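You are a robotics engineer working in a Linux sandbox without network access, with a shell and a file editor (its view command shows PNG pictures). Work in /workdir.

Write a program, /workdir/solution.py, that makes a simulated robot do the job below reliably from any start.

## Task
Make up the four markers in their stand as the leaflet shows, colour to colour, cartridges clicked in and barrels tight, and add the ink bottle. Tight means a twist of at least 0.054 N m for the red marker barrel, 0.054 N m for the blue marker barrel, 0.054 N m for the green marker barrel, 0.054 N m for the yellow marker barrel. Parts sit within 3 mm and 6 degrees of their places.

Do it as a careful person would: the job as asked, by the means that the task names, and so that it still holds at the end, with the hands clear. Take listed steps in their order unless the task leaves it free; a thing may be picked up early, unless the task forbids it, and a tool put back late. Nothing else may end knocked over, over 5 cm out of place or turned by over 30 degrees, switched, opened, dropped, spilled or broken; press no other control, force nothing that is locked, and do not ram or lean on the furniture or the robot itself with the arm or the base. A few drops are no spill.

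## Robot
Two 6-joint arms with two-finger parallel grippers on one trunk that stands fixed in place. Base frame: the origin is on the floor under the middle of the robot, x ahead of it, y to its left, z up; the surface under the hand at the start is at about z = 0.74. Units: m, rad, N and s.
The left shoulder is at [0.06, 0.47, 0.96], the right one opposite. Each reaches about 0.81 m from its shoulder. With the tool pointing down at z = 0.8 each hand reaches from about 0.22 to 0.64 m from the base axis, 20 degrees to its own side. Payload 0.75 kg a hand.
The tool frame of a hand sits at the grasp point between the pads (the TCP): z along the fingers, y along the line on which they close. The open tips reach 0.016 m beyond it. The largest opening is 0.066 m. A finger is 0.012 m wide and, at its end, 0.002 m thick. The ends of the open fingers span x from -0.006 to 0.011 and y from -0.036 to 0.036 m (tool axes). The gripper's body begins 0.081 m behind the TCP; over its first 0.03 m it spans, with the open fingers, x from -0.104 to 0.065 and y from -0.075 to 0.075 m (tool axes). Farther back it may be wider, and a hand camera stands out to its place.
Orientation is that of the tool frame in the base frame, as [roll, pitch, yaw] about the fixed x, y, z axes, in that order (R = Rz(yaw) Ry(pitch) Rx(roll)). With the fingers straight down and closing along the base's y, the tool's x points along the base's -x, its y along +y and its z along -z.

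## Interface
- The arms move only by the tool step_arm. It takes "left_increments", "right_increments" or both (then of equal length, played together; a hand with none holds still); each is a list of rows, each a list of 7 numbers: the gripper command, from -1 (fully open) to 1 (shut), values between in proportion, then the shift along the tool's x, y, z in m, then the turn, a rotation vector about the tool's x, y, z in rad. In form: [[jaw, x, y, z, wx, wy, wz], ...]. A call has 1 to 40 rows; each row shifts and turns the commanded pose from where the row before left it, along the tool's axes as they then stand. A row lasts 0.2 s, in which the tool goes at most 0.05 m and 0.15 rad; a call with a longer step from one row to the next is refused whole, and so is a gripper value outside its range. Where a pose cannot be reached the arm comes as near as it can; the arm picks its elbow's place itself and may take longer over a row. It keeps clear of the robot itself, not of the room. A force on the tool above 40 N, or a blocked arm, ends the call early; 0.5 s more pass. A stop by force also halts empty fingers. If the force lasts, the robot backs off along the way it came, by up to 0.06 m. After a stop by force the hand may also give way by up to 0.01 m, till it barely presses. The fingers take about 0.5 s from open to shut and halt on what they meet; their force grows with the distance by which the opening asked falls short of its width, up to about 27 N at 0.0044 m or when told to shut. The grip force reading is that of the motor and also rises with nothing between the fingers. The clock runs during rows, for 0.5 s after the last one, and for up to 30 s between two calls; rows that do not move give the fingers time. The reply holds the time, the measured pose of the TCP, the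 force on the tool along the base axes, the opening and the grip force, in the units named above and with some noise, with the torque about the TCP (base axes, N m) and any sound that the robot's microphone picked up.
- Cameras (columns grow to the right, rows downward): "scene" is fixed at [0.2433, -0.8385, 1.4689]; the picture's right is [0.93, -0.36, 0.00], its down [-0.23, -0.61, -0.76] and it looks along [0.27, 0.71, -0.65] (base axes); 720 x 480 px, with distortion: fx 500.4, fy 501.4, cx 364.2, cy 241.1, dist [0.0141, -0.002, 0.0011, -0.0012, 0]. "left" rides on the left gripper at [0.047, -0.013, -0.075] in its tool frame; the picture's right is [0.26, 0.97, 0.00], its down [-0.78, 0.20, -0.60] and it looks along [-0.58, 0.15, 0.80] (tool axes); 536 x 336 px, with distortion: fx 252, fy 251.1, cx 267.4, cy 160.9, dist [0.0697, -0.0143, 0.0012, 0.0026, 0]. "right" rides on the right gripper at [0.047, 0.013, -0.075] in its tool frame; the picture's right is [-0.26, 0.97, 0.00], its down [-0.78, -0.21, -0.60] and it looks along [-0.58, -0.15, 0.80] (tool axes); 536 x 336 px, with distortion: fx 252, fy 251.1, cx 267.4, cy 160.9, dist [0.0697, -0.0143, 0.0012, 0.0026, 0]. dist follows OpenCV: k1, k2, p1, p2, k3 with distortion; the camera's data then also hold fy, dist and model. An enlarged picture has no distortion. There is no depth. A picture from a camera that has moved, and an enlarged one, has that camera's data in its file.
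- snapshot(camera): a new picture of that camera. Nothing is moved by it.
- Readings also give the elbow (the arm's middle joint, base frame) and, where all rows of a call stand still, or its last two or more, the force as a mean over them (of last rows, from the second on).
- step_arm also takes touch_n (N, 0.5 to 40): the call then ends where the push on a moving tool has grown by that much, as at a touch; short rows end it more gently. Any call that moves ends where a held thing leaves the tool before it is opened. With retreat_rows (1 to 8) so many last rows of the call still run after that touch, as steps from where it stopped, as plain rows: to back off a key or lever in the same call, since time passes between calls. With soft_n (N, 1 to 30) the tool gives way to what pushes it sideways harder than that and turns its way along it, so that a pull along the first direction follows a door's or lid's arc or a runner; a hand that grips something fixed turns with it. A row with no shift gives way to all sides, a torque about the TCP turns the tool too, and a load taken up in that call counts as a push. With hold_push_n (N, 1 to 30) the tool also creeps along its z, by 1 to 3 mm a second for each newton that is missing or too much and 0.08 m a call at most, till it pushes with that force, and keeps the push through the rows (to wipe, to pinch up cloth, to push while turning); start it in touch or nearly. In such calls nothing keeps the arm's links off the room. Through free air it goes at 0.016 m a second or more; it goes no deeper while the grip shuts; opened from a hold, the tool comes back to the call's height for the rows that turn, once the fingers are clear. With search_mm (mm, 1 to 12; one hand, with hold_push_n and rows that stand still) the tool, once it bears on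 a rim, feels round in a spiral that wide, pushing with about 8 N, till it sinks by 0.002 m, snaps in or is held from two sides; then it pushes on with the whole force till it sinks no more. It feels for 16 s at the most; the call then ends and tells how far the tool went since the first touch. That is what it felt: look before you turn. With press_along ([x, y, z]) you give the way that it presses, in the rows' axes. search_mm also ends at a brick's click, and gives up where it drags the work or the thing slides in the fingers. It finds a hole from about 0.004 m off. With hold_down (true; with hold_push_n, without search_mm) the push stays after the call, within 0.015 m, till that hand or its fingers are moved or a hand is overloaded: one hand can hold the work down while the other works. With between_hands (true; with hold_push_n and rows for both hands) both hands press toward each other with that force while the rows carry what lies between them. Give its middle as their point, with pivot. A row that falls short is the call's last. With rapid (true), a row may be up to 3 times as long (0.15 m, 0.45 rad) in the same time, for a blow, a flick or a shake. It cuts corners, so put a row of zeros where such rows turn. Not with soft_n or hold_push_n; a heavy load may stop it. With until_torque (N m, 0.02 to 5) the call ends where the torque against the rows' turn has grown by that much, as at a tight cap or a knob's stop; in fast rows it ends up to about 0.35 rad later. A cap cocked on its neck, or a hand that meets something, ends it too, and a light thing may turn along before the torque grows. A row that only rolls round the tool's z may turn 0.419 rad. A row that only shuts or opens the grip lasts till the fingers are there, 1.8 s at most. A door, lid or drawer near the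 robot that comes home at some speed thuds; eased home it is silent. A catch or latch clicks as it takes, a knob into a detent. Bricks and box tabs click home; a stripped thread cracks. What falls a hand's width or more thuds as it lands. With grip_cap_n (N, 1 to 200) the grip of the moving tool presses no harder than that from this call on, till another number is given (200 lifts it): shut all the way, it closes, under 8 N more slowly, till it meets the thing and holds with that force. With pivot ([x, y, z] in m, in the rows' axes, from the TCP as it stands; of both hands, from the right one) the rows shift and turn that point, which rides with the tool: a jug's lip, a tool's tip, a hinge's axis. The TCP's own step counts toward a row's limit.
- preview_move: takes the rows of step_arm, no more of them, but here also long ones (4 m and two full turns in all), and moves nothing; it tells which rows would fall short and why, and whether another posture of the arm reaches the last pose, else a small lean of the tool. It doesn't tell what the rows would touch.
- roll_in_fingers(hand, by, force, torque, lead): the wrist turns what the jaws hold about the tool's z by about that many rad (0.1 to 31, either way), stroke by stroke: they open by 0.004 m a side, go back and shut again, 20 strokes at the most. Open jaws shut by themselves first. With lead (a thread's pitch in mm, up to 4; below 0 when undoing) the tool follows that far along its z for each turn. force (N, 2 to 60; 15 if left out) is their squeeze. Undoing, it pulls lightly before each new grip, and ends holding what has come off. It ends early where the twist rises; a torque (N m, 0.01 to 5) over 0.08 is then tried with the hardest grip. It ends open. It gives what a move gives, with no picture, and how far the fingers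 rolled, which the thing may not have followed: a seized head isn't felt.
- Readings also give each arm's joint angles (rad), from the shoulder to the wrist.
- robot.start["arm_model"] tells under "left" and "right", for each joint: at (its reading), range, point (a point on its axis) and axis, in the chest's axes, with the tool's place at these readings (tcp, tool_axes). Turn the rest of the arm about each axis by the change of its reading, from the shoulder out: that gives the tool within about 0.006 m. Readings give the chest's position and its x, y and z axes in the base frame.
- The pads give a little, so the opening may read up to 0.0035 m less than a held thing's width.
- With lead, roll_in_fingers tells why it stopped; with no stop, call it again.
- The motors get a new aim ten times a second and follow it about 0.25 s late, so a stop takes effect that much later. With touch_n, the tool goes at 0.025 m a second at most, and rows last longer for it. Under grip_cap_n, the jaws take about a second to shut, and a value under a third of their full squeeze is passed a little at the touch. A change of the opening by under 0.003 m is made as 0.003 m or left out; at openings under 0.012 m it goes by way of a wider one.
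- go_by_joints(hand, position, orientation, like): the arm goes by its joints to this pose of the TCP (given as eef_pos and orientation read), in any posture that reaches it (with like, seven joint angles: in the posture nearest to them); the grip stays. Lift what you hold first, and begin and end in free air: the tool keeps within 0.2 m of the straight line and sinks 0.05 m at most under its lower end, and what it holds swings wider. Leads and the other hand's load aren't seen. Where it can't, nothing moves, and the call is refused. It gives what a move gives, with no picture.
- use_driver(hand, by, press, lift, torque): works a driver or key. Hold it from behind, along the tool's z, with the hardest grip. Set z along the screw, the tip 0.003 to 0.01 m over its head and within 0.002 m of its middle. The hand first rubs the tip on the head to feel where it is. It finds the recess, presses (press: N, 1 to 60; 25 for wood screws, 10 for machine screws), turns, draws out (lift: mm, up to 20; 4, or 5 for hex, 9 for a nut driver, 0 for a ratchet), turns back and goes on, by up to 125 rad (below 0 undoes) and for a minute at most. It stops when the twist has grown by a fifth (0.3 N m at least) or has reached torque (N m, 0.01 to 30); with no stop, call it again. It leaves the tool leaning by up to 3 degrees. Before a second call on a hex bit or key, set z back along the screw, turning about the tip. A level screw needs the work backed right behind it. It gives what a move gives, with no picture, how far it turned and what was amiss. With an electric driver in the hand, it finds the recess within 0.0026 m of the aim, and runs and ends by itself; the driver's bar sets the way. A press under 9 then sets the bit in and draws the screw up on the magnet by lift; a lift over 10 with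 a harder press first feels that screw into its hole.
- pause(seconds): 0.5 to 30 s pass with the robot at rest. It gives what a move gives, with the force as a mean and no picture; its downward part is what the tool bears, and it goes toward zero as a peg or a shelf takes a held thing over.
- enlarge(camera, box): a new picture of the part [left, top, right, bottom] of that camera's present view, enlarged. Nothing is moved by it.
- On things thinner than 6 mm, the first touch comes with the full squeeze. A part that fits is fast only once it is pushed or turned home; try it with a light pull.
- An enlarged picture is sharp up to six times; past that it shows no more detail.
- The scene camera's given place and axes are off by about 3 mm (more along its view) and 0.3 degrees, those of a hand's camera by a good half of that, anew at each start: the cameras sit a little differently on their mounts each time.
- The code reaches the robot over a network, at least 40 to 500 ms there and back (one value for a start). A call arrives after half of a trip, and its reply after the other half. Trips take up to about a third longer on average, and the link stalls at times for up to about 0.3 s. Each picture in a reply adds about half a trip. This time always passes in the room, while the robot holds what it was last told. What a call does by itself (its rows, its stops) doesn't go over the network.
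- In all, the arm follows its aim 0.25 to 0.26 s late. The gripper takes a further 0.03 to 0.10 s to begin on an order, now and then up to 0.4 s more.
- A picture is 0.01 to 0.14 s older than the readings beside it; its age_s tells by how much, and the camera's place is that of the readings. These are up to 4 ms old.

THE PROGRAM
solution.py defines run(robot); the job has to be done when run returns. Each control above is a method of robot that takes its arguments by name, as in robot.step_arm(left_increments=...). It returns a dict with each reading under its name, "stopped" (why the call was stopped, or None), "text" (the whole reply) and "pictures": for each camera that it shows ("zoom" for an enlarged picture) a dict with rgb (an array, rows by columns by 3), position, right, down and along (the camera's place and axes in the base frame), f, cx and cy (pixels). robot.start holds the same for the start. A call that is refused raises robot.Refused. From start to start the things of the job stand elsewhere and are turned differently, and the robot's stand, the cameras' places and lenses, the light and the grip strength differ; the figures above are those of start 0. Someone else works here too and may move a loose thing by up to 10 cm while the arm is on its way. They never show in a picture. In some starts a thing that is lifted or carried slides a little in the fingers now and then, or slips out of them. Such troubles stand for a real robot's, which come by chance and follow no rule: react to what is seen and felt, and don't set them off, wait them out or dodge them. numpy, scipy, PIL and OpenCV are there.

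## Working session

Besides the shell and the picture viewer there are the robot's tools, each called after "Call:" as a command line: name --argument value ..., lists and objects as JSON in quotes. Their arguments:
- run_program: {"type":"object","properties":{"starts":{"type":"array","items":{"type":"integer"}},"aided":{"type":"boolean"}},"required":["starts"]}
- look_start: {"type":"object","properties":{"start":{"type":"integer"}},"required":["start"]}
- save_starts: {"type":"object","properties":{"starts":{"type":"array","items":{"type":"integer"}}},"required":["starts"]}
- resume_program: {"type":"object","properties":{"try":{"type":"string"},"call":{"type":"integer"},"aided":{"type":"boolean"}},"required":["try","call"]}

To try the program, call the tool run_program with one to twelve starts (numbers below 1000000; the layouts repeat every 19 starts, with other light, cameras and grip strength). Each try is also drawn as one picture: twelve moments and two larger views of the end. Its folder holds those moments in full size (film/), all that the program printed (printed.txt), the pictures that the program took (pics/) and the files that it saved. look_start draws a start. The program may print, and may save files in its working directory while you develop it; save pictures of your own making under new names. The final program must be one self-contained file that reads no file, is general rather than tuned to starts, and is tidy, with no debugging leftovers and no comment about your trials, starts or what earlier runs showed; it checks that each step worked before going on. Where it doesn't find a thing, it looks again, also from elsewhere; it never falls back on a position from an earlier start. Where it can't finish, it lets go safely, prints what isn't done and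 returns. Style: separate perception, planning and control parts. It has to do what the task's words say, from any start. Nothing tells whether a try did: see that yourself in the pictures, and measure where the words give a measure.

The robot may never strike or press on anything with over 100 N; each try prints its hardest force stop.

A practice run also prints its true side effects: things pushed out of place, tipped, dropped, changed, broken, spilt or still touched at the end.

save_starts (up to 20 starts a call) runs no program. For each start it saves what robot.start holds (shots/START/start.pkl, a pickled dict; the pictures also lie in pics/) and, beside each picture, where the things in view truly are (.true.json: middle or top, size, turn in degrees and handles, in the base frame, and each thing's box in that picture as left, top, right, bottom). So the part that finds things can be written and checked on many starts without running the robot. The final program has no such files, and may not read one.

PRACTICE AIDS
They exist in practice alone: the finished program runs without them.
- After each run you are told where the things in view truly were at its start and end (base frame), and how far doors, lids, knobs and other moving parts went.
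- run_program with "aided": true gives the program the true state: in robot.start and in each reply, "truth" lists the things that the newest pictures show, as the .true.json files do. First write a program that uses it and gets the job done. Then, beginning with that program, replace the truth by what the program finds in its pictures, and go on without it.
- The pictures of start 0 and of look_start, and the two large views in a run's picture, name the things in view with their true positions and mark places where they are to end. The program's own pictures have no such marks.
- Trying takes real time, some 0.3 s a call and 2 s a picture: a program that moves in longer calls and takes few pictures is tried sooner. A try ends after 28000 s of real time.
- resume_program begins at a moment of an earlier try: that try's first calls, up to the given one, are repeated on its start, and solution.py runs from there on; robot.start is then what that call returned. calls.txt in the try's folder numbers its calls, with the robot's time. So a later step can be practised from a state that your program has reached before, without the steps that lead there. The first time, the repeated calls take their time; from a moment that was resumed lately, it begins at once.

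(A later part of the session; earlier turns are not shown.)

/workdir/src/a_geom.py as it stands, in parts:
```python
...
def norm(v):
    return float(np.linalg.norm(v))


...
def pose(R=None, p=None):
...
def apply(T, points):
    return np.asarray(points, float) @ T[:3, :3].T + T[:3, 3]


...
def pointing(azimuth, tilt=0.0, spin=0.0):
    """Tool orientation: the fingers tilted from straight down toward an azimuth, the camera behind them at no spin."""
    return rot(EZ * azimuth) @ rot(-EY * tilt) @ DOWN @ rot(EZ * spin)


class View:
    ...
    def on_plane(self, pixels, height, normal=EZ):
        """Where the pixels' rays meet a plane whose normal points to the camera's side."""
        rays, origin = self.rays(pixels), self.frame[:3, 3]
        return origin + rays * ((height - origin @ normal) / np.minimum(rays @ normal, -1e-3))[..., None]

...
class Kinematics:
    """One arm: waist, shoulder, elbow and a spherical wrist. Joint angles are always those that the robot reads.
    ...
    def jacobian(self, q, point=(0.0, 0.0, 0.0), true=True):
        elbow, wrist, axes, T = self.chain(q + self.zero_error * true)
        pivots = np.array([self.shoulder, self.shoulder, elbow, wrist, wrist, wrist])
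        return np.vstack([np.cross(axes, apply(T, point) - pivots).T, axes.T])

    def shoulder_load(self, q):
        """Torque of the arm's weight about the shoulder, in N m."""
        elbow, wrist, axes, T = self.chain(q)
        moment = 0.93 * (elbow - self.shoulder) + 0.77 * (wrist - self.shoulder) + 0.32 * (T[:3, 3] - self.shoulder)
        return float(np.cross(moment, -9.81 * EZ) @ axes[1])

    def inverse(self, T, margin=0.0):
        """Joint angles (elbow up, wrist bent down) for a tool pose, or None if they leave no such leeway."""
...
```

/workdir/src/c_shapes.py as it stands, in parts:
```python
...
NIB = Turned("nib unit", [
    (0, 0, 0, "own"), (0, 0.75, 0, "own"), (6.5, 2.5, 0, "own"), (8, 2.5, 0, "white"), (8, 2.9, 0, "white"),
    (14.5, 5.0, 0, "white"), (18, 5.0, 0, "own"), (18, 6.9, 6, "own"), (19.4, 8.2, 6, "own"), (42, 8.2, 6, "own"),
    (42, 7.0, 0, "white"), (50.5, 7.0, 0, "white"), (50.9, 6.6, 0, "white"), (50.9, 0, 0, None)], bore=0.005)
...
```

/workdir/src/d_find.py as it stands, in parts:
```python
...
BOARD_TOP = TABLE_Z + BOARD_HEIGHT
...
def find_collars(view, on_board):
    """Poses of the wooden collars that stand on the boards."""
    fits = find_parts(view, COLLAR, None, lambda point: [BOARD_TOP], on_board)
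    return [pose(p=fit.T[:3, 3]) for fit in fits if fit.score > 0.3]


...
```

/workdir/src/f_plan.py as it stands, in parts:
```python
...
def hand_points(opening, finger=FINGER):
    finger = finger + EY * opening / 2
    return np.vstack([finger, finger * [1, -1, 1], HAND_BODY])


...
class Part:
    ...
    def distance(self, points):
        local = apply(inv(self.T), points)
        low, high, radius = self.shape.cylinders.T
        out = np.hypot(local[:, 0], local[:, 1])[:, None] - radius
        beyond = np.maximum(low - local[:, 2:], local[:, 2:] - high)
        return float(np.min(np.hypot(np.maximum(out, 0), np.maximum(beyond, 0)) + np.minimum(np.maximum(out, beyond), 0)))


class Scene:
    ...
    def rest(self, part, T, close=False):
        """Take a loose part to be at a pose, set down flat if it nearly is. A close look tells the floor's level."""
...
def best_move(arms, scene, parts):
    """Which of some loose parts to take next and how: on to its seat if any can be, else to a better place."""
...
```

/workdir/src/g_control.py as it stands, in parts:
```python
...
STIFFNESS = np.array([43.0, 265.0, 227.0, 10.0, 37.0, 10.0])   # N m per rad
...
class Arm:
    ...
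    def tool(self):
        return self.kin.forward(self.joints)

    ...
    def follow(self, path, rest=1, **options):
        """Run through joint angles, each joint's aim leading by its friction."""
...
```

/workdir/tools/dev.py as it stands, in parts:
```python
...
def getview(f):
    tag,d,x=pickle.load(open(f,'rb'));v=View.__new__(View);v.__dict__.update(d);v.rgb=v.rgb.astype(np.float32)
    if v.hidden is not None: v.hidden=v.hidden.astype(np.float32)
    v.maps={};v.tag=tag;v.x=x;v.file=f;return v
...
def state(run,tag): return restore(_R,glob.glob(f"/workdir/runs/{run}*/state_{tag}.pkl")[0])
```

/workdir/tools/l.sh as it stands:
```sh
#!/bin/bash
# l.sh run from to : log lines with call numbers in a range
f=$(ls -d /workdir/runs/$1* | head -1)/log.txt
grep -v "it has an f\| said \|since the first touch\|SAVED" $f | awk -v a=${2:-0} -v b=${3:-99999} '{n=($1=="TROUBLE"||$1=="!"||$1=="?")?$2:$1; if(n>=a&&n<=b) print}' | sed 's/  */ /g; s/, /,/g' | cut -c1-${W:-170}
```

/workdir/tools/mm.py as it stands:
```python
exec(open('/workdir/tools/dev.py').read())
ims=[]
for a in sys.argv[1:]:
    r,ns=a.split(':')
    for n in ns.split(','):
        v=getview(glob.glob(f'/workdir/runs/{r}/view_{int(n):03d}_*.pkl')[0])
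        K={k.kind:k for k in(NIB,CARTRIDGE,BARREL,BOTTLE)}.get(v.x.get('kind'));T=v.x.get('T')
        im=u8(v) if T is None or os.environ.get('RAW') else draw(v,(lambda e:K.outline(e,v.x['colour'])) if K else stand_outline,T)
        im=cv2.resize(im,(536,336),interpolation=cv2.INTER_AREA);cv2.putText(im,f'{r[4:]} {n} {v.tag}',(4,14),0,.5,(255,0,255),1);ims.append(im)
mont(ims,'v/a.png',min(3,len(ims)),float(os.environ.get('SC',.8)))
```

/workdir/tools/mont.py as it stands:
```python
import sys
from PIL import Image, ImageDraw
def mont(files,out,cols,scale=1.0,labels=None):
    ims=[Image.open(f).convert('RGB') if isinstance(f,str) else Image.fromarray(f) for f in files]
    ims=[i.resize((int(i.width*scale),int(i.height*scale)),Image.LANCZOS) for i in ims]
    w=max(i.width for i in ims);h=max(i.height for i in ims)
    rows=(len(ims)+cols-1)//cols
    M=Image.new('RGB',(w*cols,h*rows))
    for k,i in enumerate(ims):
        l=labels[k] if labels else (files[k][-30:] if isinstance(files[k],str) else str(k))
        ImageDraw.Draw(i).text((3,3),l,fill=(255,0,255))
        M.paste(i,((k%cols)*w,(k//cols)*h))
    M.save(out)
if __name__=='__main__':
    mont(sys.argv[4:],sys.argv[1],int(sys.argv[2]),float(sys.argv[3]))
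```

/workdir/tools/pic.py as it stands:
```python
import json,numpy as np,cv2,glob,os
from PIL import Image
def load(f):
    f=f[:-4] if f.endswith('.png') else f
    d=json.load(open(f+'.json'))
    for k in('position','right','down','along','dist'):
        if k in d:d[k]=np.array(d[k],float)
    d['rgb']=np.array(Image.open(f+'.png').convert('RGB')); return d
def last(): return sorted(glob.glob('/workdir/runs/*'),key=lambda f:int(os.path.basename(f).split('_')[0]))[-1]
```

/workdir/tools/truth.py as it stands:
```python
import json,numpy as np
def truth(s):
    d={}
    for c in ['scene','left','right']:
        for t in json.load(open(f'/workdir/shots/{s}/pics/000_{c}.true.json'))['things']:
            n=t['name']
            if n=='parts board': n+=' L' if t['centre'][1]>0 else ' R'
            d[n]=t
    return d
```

View /workdir/v/a.png

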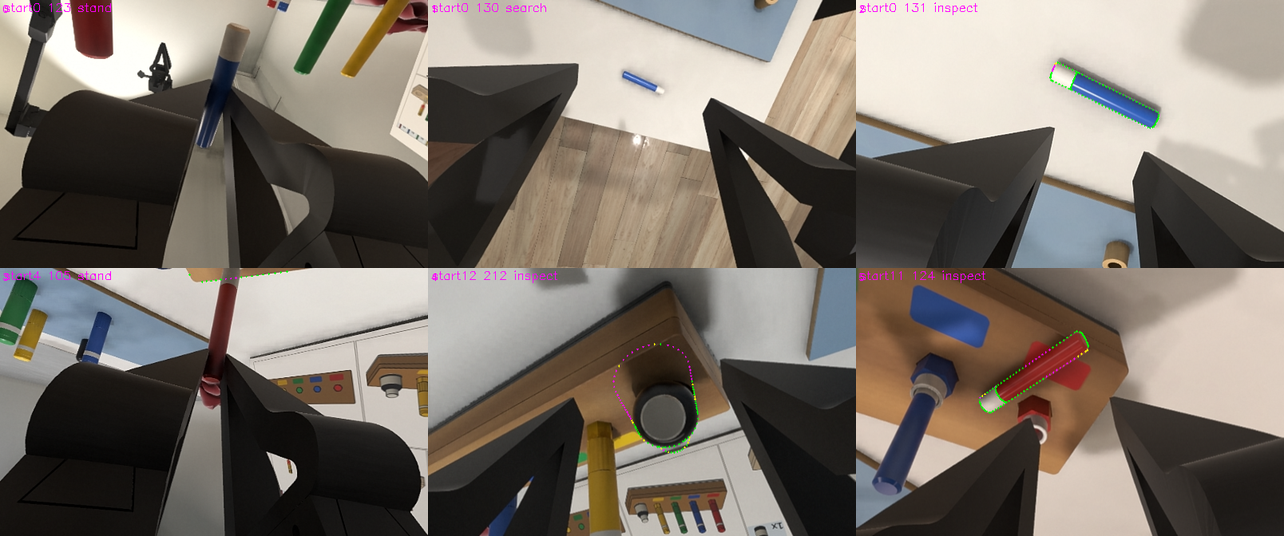

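```bash
cd /workdir; W=175 tools/l.sh 040_start7 60 350 | grep -v " down \| force \| lower " | cut -c1-175 | head -40; grep -m3 "stopped" runs/040_start7/calls.txt | cut -c1-300
```

```text
 61 stock blue ink cartridge 0.86 [0.558 0.239 0.779] up [2. 1. 0.]
 61 stock yellow ink cartridge 0.78 [0.562 0.181 0.779] up [2. 1. 0.]
 61 stock red ink cartridge 0.52 [0.565 0.122 0.779] up [1. 0. 0.]
 61 stock green ink cartridge 0.5 [0.571 0.063 0.779] up [ 2. -1. 0.]
 61 stock yellow nib unit 0.47 [0.364 0.166 0.756] lying [-0. -0. 0.]
 61 stock blue nib unit 0.44 [0.433 0.057 0.756] lying [ 1. -1. 0.]
 61 stock green nib unit 0.43 [0.353 0.085 0.749] lying [-1. -2. -7.]
 61 stock red nib unit 0.33 [0.359 0.219 0.756] lying [ 1. -1. 0.]
 61 front 0.30000000000000016 0.7283494653802338
61 stroke R red [-0.175 -0.01 0. ] lean 0 to [ 0.3631 -0.1892 0.9766]
 85 drag r [-1.3,0.1,1.5] lag [7,-3,15,0,7,7] w 0.0
 92 locate v27 ([-1.2,-8.4,-0.9,-0.4,-0.3,-3.2],0.98,397) (([0.367,-0.195,0.76],52.0,0),array([ 0.3694,-0.1949,0.9203]))
92 stroke R side [-0.16 0.02 -0.02] [0.033 0.107 0. ] lean 20 to [ 0.4244 -0.1151 0.667 ]
 103 drag r [-28.1,-65.6,-1.3] lag [0,16,5,0,0,0] w 0.0
 110 locate v28 ([-52.4,-17.3,0.1,1.3,-0.1,9.4],0.98,436) (([0.391,-0.162,0.76],47.0,0),array([ 0.3939,-0.1612,0.8312]))
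110 stroke R side [-0.16 0. -0.02] [0.024 0.058 0. ] lean 10 to [ 0.427 -0.1125 0.7369]
 117 drag r [-32.8,-59.1,0.1] lag [0,16,5,0,1,1] w 0.0
 124 locate v29 ([-57.2,-13.8,0.0,1.4,-0.1,5.4],0.97,435) (([0.391,-0.162,0.76],47.0,0),array([ 0.3939,-0.1611,0.8311]))
124 stroke R side [-0.16 0. -0.02] [0.024 0.058 0. ] lean 10 to [ 0.4269 -0.1124 0.7368]
 131 drag r [-31.9,-60.1,-0.4] lag [0,16,4,-1,0,2] w 0.0
 138 locate v30 ([-57.3,-14.0,0.3,1.5,-0.1,5.4],0.97,431) (([0.391,-0.162,0.76],47.0,0),array([ 0.3939,-0.1613,0.8312]))
138 stroke R side [-0.16 0. -0.02] [0.024 0.058 0. ] lean 10 to [ 0.4269 -0.1126 0.7369]
 146 drag r [-32.3,-59.3,0.2] lag [0,16,4,-2,0,2] w 0.0
 153 locate v31 ([-56.9,-13.8,-0.0,1.5,-0.1,5.4],0.98,436) (([0.391,-0.162,0.76],47.0,0),array([ 0.394 ,-0.1611,0.8312]))
153 stroke R side [-0.16 0. -0.02] [0.024 0.058 0. ] lean 10 to [ 0.427 -0.1124 0.7369]
 161 drag r [-32.9,-59.0,0.2] lag [0,16,4,-2,1,1] w 0.0
 168 locate v32 ([-57.2,-13.9,0.1,1.4,-0.1,5.4],0.98,435) (([0.391,-0.162,0.76],47.0,0),array([ 0.394 ,-0.1611,0.8306]))
168 stroke R side [-0.16 0. -0.02] [0.024 0.058 0. ] lean 10 to [ 0.427 -0.1125 0.7363]
 176 drag r [-32.3,-58.9,-1.3] lag [-1,16,3,0,2,-1] w 0.0
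 183 locate v33 ([-56.4,-12.9,0.0,1.5,-0.1,5.2],0.98,430) (([0.392,-0.161,0.76],47.0,0),array([ 0.3939,-0.1599,0.8279]))
183 stroke R side [-0.16 -0. -0.02] [0.024 0.058 0. ] lean 10 to [ 0.4271 -0.1113 0.7336]
 190 drag r [-32.7,-59.2,-0.3] lag [0,17,4,1,1,-2] w 0.0
 197 locate v34 ([-57.3,-14.2,-0.0,1.6,-0.2,5.4],0.98,430) (([0.392,-0.161,0.76],47.0,0),array([ 0.394 ,-0.1603,0.8279]))
 201 inspect v35 ([-1.5,-0.3,1.2,0.4,1.2,0.7],0.9,145) ([0.364,0.166,0.756],176.0,90)
201 pick yellow nib unit L merit 2.2 tilt 20 open 35 421.4
 210 take l [-0.3,0.6,0.2] lag [0,22,2,-8,7,2] w 0.0352
 211 shut l [-1.1,1.1,-0.3] lag [0,22,-1,-7,7,3] w 0.0174
 212 lifted l [-0.7,0.4,-1.1] lag [1,-21,-14,-11,8,0] w 0.0174
 213 held v36 ([1.7,0.2,1.0,0.2,-1.0,-0.2],0.91,118) ([0.362,0.167,0.795],175.0,90)
213 stroke R side [-0.16 0. -0.02] [0.024 0.058 0. ] lean 10 to [ 0.4272 -0.1117 0.7336]
```

```bash
cd /workdir; sed -n '108,121p' runs/040_start7/calls.txt | cut -c1-260; grep -i "stop\|force" runs/040_start7/printed.txt | head -5 | cut -c1-300; grep -n "stopped\|  ! \|  ? " runs/040_start7/log.txt | head -8 | cut -c1-300; ls runs/040_start7/ | grep -v "^view_\|^state_"; python3 - <<'E'
exec(open('/workdir/tools/dev.py').read())
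import pickle
f=open('/workdir/runs/040_start7/follow.pkl','rb')
while True:
    try: r=pickle.load(f)
    except EOFError: break
    if 108<r[0]<122: print(r[0],r[1],r[2].round(3),((r[3]-r[2])*1000).round(),r[6])
E
```

```text
108 220.8 s go_by_joints
109 223.8 s step_arm
110 223.9 s snapshot
111 231.0 s step_arm
112 236.2 s step_arm
113 237.6 s step_arm
114 239.6 s step_arm
115 240.6 s step_arm
116 241.6 s step_arm
117 242.6 s step_arm
118 244.0 s step_arm
119 245.4 s step_arm
120 247.4 s step_arm
121 248.6 s step_arm
24:   ! 103 stopped in row 2 (right hand) the force on the tool passed its limit at 40 N (the readings are from after the stop); the commanded pose is now the measured one
30:   ! 117 stopped in row 2 (right hand) the force on the tool passed its limit at 45 N (the readings are from after the stop); the commanded pose is now the measured one
36:   ! 131 stopped in row 2 (right hand) the force on the tool passed its limit at 49 N (the readings are from after the stop); the commanded pose is now the measured one
42:   ! 146 stopped in row 2 (right hand) the force on the tool passed its limit at 52 N (the readings are from after the stop); the commanded pose is now the measured one
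48:   ! 161 stopped in row 2 (right hand) the force on the tool passed its limit at 52 N (the readings are from after the stop); the commanded pose is now the measured one
54:   ! 176 stopped in row 2 (right hand) the force on the tool passed its limit at 46 N (the readings are from after the stop); the commanded pose is now the measured one
60:   ! 190 stopped in row 2 (right hand) the force on the tool passed its limit at 49 N (the readings are from after the stop); the commanded pose is now the measured one
74:   ! 223 stopped in row 2 (right hand) the force on the tool passed its limit at 48 N (the readings are from after the stop); the commanded pose is now the measured one
calls.txt
film
film.png
follow.pkl
log.txt
pics
printed.txt
solution.py
109 right [0.549 0.208 1.747 0.529 0.892 1.832] [  1.  -5. -10.   6.  -0.   1.] True
112 right [0.601 0.094 2.348 0.2   0.652 0.409] [  3. -27.   6.   1.  -6.  -4.] True
113 right [0.605 0.161 2.369 0.239 0.569 0.369] [ 0.  0.  4.  5. -4. -4.] True
114 right [0.603 0.255 2.378 0.304 0.471 0.3  ] [-4. -0.  4.  0. -5. -4.] True
119 right [0.616 0.24  2.379 0.286 0.496 0.33 ] [ -2. -18.   6.  -8.   1.   9.] False
120 right [0.614 0.056 2.352 0.174 0.716 0.457] [ -0. -13. -13.  -6.  15.   6.] False
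```

```bash
cd /workdir; python3 tools/mm.py 040_start7:27,28,29; python3 - <<'E'
exec(open('/workdir/tools/dev.py').read())
job=state('/workdir/runs/040_start7','survey') if False else None
import pickle
s=pickle.load(open(glob.glob('/workdir/shots/7/start.pkl')[0],'rb'))
print(np.array(s['arm_model']['right']['range']).round(2).tolist(), s['chest position'])
for t in truth(7).values() if isinstance(truth(7),dict) else truth(7): 
    if any(k in t['name'] for k in ('board','stand','table','leaf')): print(t['name'],t['centre'],t['yaw'],t.get('size'))
E
```

```text
[[-3.05, 3.05], [-1.82, 1.22], [0.0, 0.0], [0.03, 3.11], [-3.05, 3.05], [-1.83, 2.2], [-3.05, 3.05]] [0.0001, 0.0001, 0.9601]
marker stand [0.471, -0.164, 0.76] 93.0 [0.276, 0.09, 0.04]
parts board [0.507, 0.149, 0.753] -86.0 [0.26, 0.32, 0.027]
parts board [0.497, -0.512, 0.752] -98.0 [0.26, 0.32, 0.024]
```

View /workdir/v/a.png

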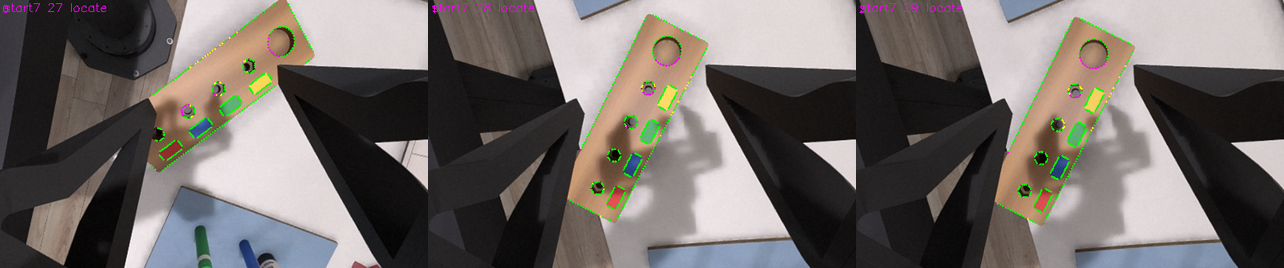

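```bash
cd /workdir; for r in runs/040_start*; do echo $r $(grep -c "passed its limit" $r/log.txt); done; python3 - <<'E'
exec(open('/workdir/tools/dev.py').read())
import pickle
s=pickle.load(open('/workdir/shots/7/start.pkl','rb'))
kin=Kinematics(s['arm_model']['right'],np.array(s['chest position']))
def fr(q,sense):
    load=kin.shoulder_load(q);half=np.array([2.0,10+1.4*abs(load),7.5,3.2,4.0,3.0])/1000
    return half*sense*STIFFNESS
for r in (.26,.30,.34,.38,.42,.48,.55):
    out=[]
    for lean in (0,.35):
      for way in ([1,0,0],[-1,0,0],[0,1,0],[0,0,-1]):
        T=pose(pointing(0,lean),kin.shoulder*[1,1,0]+[r,0,.775]);q=kin.inverse(T);J=kin.jacobian(q)
        dq=np.linalg.solve(J,np.r_[way,0,0,0]);w=np.linalg.solve(J.T,fr(q,np.sign(dq.round(3))))[:3]
        out.append(round(norm(w+10*np.array(way)*(way[2]==0))))
    print(r,out)
E
```

```text
runs/040_start0 0
runs/040_start1 0
runs/040_start11 1
runs/040_start12 0
runs/040_start4 0
runs/040_start7 27Traceback (most recent call last):
  File "<stdin>", line 12, in <module>
  File "/workdir/src/a_geom.py", line 216, in jacobian
    elbow, wrist, axes, T = self.chain(q + self.zero_error * true)
                                       ~~^~~~~~~~~~~~~~~~~~~~~~~~
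TypeError: unsupported operand type(s) for +: 'NoneType' and 'float'
```

```bash
cd /workdir; grep -B3 -A2 "passed its limit" runs/040_start11/log.txt | cut -c1-170; python3 - <<'E'
exec(open('/workdir/tools/dev.py').read())
import pickle
s=pickle.load(open('/workdir/shots/7/start.pkl','rb'))
kin=Kinematics(s['arm_model']['right'],np.array(s['chest position']))
def fr(q,sense):
    load=kin.shoulder_load(q);half=np.array([2.0,10+1.4*abs(load),7.5,3.2,4.0,3.0])/1000
    return half*sense*STIFFNESS
for r in (.26,.30,.34,.38,.42,.48,.55):
    out=[]
    for lean in (0,.35):
      for way in ([1,0,0],[-1,0,0],[0,1,0],[0,0,-1]):
        T=pose(pointing(0,lean,.3),kin.shoulder*[1,1,0]+[r,0,.775]);q=kin.inverse(T)
        if q is None: out.append(None);continue
        J=kin.jacobian(q)
        dq=np.linalg.solve(J,np.r_[way,0,0,0]);w=np.linalg.solve(J.T,fr(q,np.sign(dq.round(3))))[:3]
        out.append(round(norm(w+10*np.array(way)*(way[2]==0))))
    print(r,out)
E
```

```text
SAVED yellow_marker_barrel call 1511 2411.4
1511 stroke R side [ 0.16  0.02 -0.02] [0.095 0.06  0.   ] lean 30 to [ 0.4458 -0.05   -2.4949]
  1515 down r [2.6, -0.2, 3.0] lag [3, 23, -7, 7, -9, 0] w 0.0
   ! 1521 stopped in row 2 (right hand) the force on the tool passed its limit at 40 N (the readings are from after the stop); the commanded pose is now the measured one
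  1521 drag r [-63.3, -41.6, 2.5] lag [3, 17, 8, -3, 0, 5] w 0.0
  1521 force [ 2.7663  1.6529 -0.    ] 
0.26 [28, 28, 10, 16, None, None, None, None]
0.3 [29, 29, 10, 15, None, None, None, None]
0.34 [29, 29, 10, 14, None, None, None, None]
0.38 [30, 30, 10, 13, 29, 29, 11, 15]
0.42 [32, 32, 10, 13, 30, 30, 11, 14]
0.48 [36, 36, 10, 12, 32, 32, 10, 13]
0.55 [48, 48, 10, 14, 36, 36, 10, 13]
```

```bash
cd /workdir; for r in runs/040_start{0,1,4,11,12}; do grep -A4 " stroke " $r/log.txt | grep "stroke\| drag\| force \[" | sed 's/ lag.*//; s/ to \[.*//; s/  */ /g' | paste - - - | cut -c1-150; done; sed -n '/^1[2-9][0-9][0-9] stroke/p' runs/040_start7/log.txt | head -3
```

```text
59 stroke L red [-0.137 -0.014 0. ] lean 20	 79 drag l [-0.3, -0.2, -3.9]	 79 force [ 1.2169 -2.3042 -4. ] 
86 stroke L red [-0.137 -0.015 0. ] lean 20	 107 drag l [-2.0, -0.9, 2.4]	 107 force [-2.9451 0.0045 -4. ] 
1318 stroke L side [-0.16 -0. -0.02] [ 0.124 -0.018 0. ] lean 30	 1339 drag l [0.3, 0.5, 0.0]	 1339 force [ 2.7444 -1.3665 -0. ] 
60 stroke L side [ 0.04 0.07 -0.02] [-0.038 -0.171 0. ] lean 30	 87 drag l [0.2, -0.2, -2.8]	 87 force [ 0.346 -3.3735 -0. ] 
94 stroke R recess [-0.06 0.018 0. ] lean 20	 110 drag r [-1.1, 1.8, 7.2]	 110 force [-4.3473 -0.1804 -4. ] 
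1344 stroke R side [-0. -0.07 -0.02] [0.051 0.154 0. ] lean 30	 1368 drag r [-0.1, 0.5, -0.3]	 1368 force [-0.3198 1.7103 -0. ] 
1375 stroke R side [-0.16 0. -0.02] [0.064 0.108 0. ] lean 40	 1395 drag r [-0.5, 0.6, 2.4]	 1395 force [ 2.093 1.762 -0. ] 
1402 stroke L side [ 0.11 0.07 -0.02] [ 0.033 -0.053 0. ] lean 20	 1417 drag l [1.6, 0.3, 3.8]	 1417 force [-0.6125 -1.4272 -0. ] 
59 stroke R recess [-0.09 0.12 0. ] lean 10	 84 drag r [0.5, 0.4, 4.9]	 84 force [-3.1815 1.7483 -4. ] 
1135 stroke R recess [ 0.105 -0.107 0. ] lean 20	 1157 drag r [2.4, -3.0, -0.6]	 1157 force [ 2.2478 -0.7537 -4. ] 
60 stroke R recess [-0.175 0.013 0. ] lean 0	 86 drag r [-0.3, 0.4, 6.0]	 86 force [-4.1625 -2.2713 -4. ] 
93 stroke L side [-0.16 -0.02 -0.02] [-0.053 -0.07 0. ] lean 30	 107 drag l [52.7, 55.2, 7.1]	 107 force [-4.6228 -1.5991 -0. ] 
114 stroke R recess [-0.063 -0.04 0. ] lean 10	 130 drag r [-1.1, -0.3, 1.7]	 130 force [-3.2316 -2.9522 -4. ] 
1511 stroke R side [ 0.16 0.02 -0.02] [0.095 0.06 0. ] lean 30	 1521 drag r [-63.3, -41.6, 2.5]	 1521 force [ 2.7663 1.6529 -0. ] 
1528 stroke R recess [0.174 0.017 0. ] lean 20	 1552 drag r [-0.2, -0.6, -0.7]	 1552 force [ 5.2429 3.55 -4. ] 
60 stroke R red [-0.162 0.016 0. ] lean 20	 84 drag r [0.2, 3.6, 4.8]	 84 force [-4.5543 -1.4771 -4. ] 
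91 stroke R side [-0.07 -0.07 -0.02] [-0.107 0.064 0. ] lean 10	 112 drag r [0.7, 0.0, 15.5]	 112 force [-6.7264 -1.4408 -0. ] 
1507 stroke R side [-0.11 0.07 -0.02] [ 0.052 -0.085 0. ] lean 20	 1525 drag r [-0.8, -0.7, 0.4]	 1525 force [ 1.1482 -0.8632 -0. ] 
1532 stroke R side [-0.11 0.07 -0.02] [ 0.062 -0.043 0. ] lean 30	 1547 drag r [-1.3, 0.7, -1.9]	 1547 force [ 0.8846 -0.878 -0. ] 
1556 stroke R side [-0.07 0.07 -0.02] [ 0.084 -0.026 0. ] lean 40	 1573 drag r [0.3, -1.2, -0.5]	 1573 force [ 1.6636 -0.0879 -0. ] 
1814 stroke R side [-0.07  0.07 -0.02] [ 0.008 -0.15   0.   ] lean 20 to [ 0.4281 -0.1946  0.5882]
1844 stroke R recess [-0.003  0.15   0.   ] lean 20 to [ 0.4251 -0.1575  0.5882]
```

```bash
cd /workdir; W=140 tools/l.sh 040_start7 498 545 | grep -v "stroke\|drag\|force\|stopped\|down"; W=140 tools/l.sh 040_start7 575 600;  W=140 tools/l.sh 040_start7 1400 1466 | grep -v "locate"; W=140 tools/l.sh 040_start7 1685 1701
```

```text
 500 locate v61 ([-23.6,-5.9,0.7,0.0,0.2,1.2],0.97,315) (([0.409,-0.133,0.76],41.0,0),array([ 0.4107,-0.132 ,0.7298]))
500 done yellow nib unit ([0.4,0.8,-0.5],0.0,0) 970.3 cpu 85
 504 inspect v62 ([-0.2,0.7,0.1,1.2,0.3,0.7],0.89,134) ([0.358,0.22,0.756],-113.0,90)
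504 pick red nib unit L merit 2.2 tilt 20 open 35 979.4
 511 take l [-5.4,-2.2,-2.8] lag [6,0,17,-20,-13,11] w 0.0348
TROUBLE 511 trouble the fingers didn't get to the red nib unit ['advance','fetch','take']
 516 locate v63 ([0.1,-0.3,0.6,0.3,0.3,-0.0],0.99,355) (([0.409,-0.133,0.76],41.0,0),array([ 0.4109,-0.1321,0.7297]))
 530 locate v64 ([-23.8,-5.9,0.8,0.1,0.3,1.2],0.98,314) (([0.409,-0.133,0.76],41.0,0),array([ 0.4107,-0.1319,0.7297]))
 534 inspect v65 ([0.3,0.4,0.0,1.3,-0.0,-0.0],0.86,130) ([0.358,0.22,0.756],-113.0,90)
534 pick red nib unit L merit 2.2 tilt 20 open 35 1036.6
 541 take l [-8.1,-3.8,-2.4] lag [2,-3,24,-29,-28,16] w 0.0348
TROUBLE 541 trouble the fingers didn't get to the red nib unit ['advance','fetch','take']
 577 locate v69 ([-0.2,0.1,0.9,0.4,0.3,-0.1],0.99,354) (([0.409,-0.132,0.76],41.0,0),array([ 0.4113,-0.1316,0.7288]))
 580 inspect v70 ([-0.5,-0.6,-1.9,0.9,-0.5,0.2],0.96,154) ([0.431,0.057,0.756],22.0,90)
580 pick blue nib unit R merit -0.53 tilt 27 open 35 1121.2
 587 lower r [-0.2,1.5,0.3] lag [4,18,-2,-1,-5,-2] w 0.0348
 587 take r [-0.1,1.4,0.2] lag [4,18,-2,-1,-5,-2] w 0.0348
 588 shut r [0.3,2.2,0.2] lag [3,18,-3,0,1,-1] w 0.017
 589 lifted r [0.7,0.1,-1.7] lag [3,-25,-5,0,6,4] w 0.017
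 590 held v71 ([1.9,1.0,-0.2,0.5,-0.2,-0.3],0.95,126) ([0.433,0.058,0.795],22.0,90)
 592 stand v72 ([0.5,0.0,0.1,0.1,-0.1,0.2],0.88,273) 
 594 held v73 ([0.1,-0.6,-0.3,1.0,-0.1,-0.3],0.8,107) ([0.37,-0.166,0.818],-139.0,0)
 596 stand v74 ([0.9,0.1,-0.1,0.1,-0.1,0.0],0.84,81) 
 599 align r [-0.1,-0.4,-2.5] lag [-1,18,2,5,2,0] w 0.017
 1400 push 10 r [-0.2,0.6,2.5] lag [1,42,19,-2,-2,1] w 0.0081
 ! 1401 heard snap
 1401 push 14 r [-0.5,0.4,1.5] lag [0,50,22,-1,0,0] w 0.0081
1404 done yellow ink cartridge ([-1.0,-0.7,1.0],2.0,1) 2259.3 cpu 153
 1407 inspect v171 ([4.6,8.0,-6.9,8.9,-4.7,0.3],0.8,47) ([0.409,-0.069,0.784],-147.0,90)
1407 pick green ink cartridge R merit 2.18 tilt 10 open 25 2266.4
 1414 take r [0.0,-0.1,-0.1] lag [0,-21,4,-5,-1,0] w 0.0252
 ! 1415 stopped in row 1 (right hand) the force on the tool passed its limit at 40 N (the readings are from after the stop); the commanded p
 1415 shut r [1.0,2.1,7.1] lag [1,31,-2,-4,6,4] w 0.0041
 1416 lifted r [-1.3,-3.3,-15.2] lag [1,1,-12,1,12,3] w 0.0
TROUBLE 1416 trouble the green ink cartridge isn't in the fingers ['advance','fetch','check_held']
 1431 stock green ink cartridge 0.55 [ 0.407 -0.052 0.811] up [-7. 14. 27.]
 1434 inspect v177 ([23.9,-41.6,2.8,28.3,-112.1,-110.9],0.94,106) ([0.414,-0.066,0.784],30.0,90)
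TROUBLE 1434 trouble the green ink cartridge isn't where it was ['advance','fetch','inspect']
 1444 stock green ink cartridge 0.33 [ 0.421 -0.06 0.749] lying [ 7. 6. -35.]
TROUBLE 1444 trouble there is no way to take the green ink cartridge ['advance','fetch']
 1453 stock green ink cartridge 0.71 [ 0.405 -0.046 0.771] up [ -9. 20. -13.]
 1456 inspect v184 ([32.5,-52.1,32.2,23.8,-112.8,-108.4],0.83,64) ([0.414,-0.066,0.784],30.0,90)
TROUBLE 1456 trouble the green ink cartridge isn't where it was ['advance','fetch','inspect']
 1466 stock green ink cartridge 0.24 [ 0.409 -0.047 0.747] lying [ -5. 19. -37.]
TROUBLE 1466 trouble there is no way to take the green ink cartridge ['advance','fetch']
 1687 inspect v212 ([0.7,-1.3,0.4,-0.4,-0.1,0.0],0.89,134) ([0.394,-0.517,0.789],-98.0,0)
1687 pick yellow marker barrel R merit 2.58 tilt 10 open 35 2833.4
 1693 lower r [-0.6,-0.3,1.8] lag [-4,20,5,-3,-1,0] w 0.0348
 1694 lower r [-0.9,-0.6,-1.0] lag [-3,17,4,-1,-3,-1] w 0.0348
 1694 take r [-0.8,-0.6,-1.0] lag [-3,17,4,-1,-3,-1] w 0.0348
 1695 shut r [-0.5,-0.8,-1.4] lag [-2,16,4,-2,2,3] w 0.0178
 1696 lifted r [0.2,0.8,0.5] lag [-2,-13,-8,1,6,-6] w 0.0178
 1697 held v213 ([0.4,-0.9,-0.2,-0.7,-0.6,-0.0],0.96,108) ([0.393,-0.517,0.834],-99.0,1)
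 1699 stand v214 ([0.4,-0.3,-0.8,-0.0,0.0,-0.2],0.96,135) 
 1701 held v215 ([0.8,-0.5,-0.1,-0.4,-0.6,-0.0],0.43,50) ([0.456,-0.087,0.908],-6.0,1)
TROUBLE 1701 trouble the yellow marker barrel isn't held as it should be ['advance','deliver','insert','approach_seat','check_held']
```

```bash
cd /workdir; python3 tools/mm.py 040_start7:62,171,177,213,215,179; W=140 tools/l.sh 040_start7 1416 1444 | grep -v locate | head; ls runs/040_start7/view_17[2-9]* | xargs -n1 basename | tr '\n' ' '
```

```text
 1416 lifted r [-1.3,-3.3,-15.2] lag [1,1,-12,1,12,3] w 0.0
TROUBLE 1416 trouble the green ink cartridge isn't in the fingers ['advance','fetch','check_held']
 1431 stock green ink cartridge 0.55 [ 0.407 -0.052 0.811] up [-7. 14. 27.]
 1434 inspect v177 ([23.9,-41.6,2.8,28.3,-112.1,-110.9],0.94,106) ([0.414,-0.066,0.784],30.0,90)
TROUBLE 1434 trouble the green ink cartridge isn't where it was ['advance','fetch','inspect']
 1444 stock green ink cartridge 0.33 [ 0.421 -0.06 0.749] lying [ 7. 6. -35.]
TROUBLE 1444 trouble there is no way to take the green ink cartridge ['advance','fetch']
view_172_locate.pkl view_173_search.pkl view_174_search.pkl view_175_search.pkl view_176_search.pkl view_177_inspect.pkl view_178_locate.pkl view_179_search.pkl 
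```

View /workdir/v/a.png

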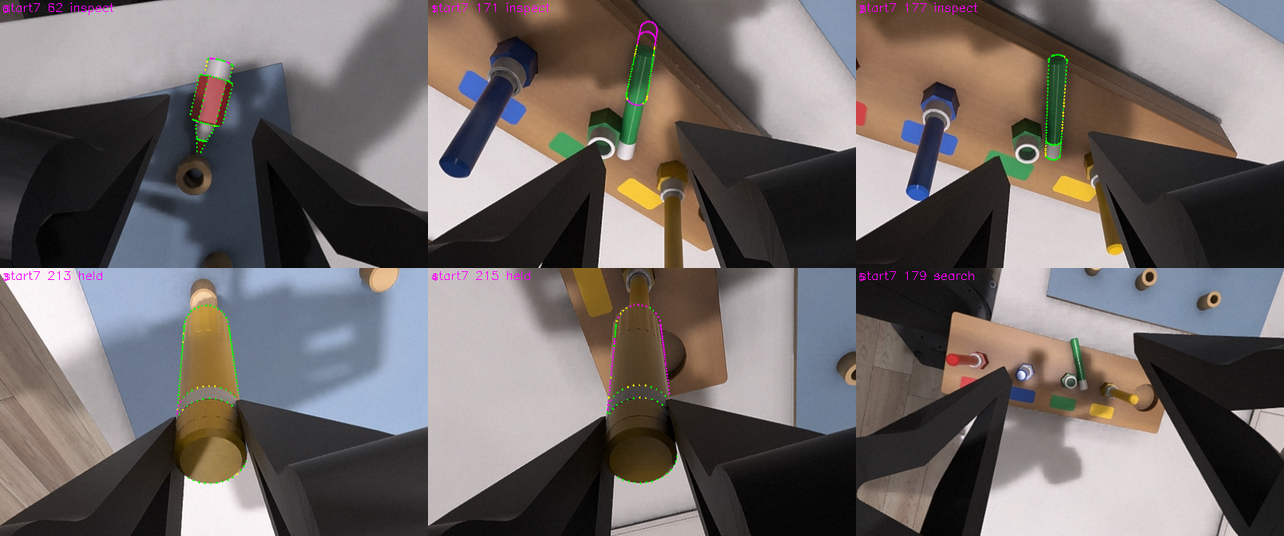

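```bash
cd /workdir; sed -n '41,70p' tools/dev.py | grep -A6 "def state"; ls runs/040_start7/state_*; python3 - <<'E'
exec(open('/workdir/tools/dev.py').read())
job=state('/workdir/runs/040_start7','yellow_nib_unit');sc=job.scene
print([c.T[:2,3].round(3).tolist() for c in sc.collars],sc.level)
v=getview('/workdir/runs/040_start7/view_062_inspect.pkl')
print([T[:2,3].round(3).tolist() for T in find_collars(v,sc.on_board)], v.on_plane(np.array([[243,221.],[268,345]]),BOARD_TOP+.019).round(3))
p=sc.parts[NIB,'red'];sc.rest(p,v.x['T'],True);pk=best_move(job.arms,sc,[p])[1];print(p.middle,pk.tool.round(3),sc.level)
for c in sc.collars: print(round(c.distance(apply(pk.tool,hand_points(pk.opening)))*1000,1),end=' ')
print(job.left.kin.inverse(pk.tool))
E
grep -n "^ *5[01][0-9] " runs/040_start7/log.txt | cut -c1-150 | tail -4; python3 - <<'E'
import pickle,numpy as np
f=open('/workdir/runs/040_start7/follow.pkl','rb')
while True:
    try: r=pickle.load(f)
    except EOFError: break
    if 504<r[0]<513: print(r[0],r[1],r[2].round(3),((r[3]-r[2])*1000).round(),r[4],(r[8]*1000).round())
E
```

```text
def state(run,tag): return restore(_R,glob.glob(f"/workdir/runs/{run}*/state_{tag}.pkl")[0])
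runs/040_start7/state_blue_ink_cartridge.pkl
runs/040_start7/state_blue_marker_barrel.pkl
runs/040_start7/state_blue_nib_unit.pkl
runs/040_start7/state_green_nib_unit.pkl
runs/040_start7/state_ink_bottle.pkl
runs/040_start7/state_red_ink_cartridge.pkl
runs/040_start7/state_red_marker_barrel.pkl
runs/040_start7/state_red_nib_unit.pkl
runs/040_start7/state_survey.pkl
runs/040_start7/state_yellow_ink_cartridge.pkl
runs/040_start7/state_yellow_nib_unit.pkl
195:504 pick red nib unit L merit 2.2 tilt 20 open 35  979.4
196:  511 take l [-5.4, -2.2, -2.8] lag [6, 0, 17, -20, -13, 11] w 0.0348
198:  516 locate v63 ([0.1, -0.3, 0.6, 0.3, 0.3, -0.0], 0.99, 355) (([0.409, -0.133, 0.76], 41.0, 0), array([ 0.4109, -0.1321,  0.7297]))
199:516 stroke R side [-0.16 -0.02 -0.02] [0.012 0.022 0.   ] lean 10 to [ 0.4249 -0.112   0.7087]
506 left [0.624 0.673 1.526 0.159 1.302 0.215] [  9. -30.  -7. -27. -10.  23.] [ 1.  1. -1. -1. -1.  1.] [  1.  -2. -15.  -5.  -4.   5.]
507 left [0.63  0.673 1.565 0.137 1.247 0.223] [  6. -56.  12. -24. -15.  18.] [ 1. -1.  1. -1. -1.  1.] [  1. -47.   4.  -5.  -4.   5.]
511 left [0.631 0.702 1.6   0.168 1.198 0.2  ] [  5. -25.  13. -19. -17.  12.] [ 1.  1.  1.  1. -1. -1.] [ 1. -2.  5.  6. -6. -5.]Traceback (most recent call last):
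  File "<stdin>", line 2, in <module>
  File "<string>", line 49, in state
IndexError: list index out of range
```

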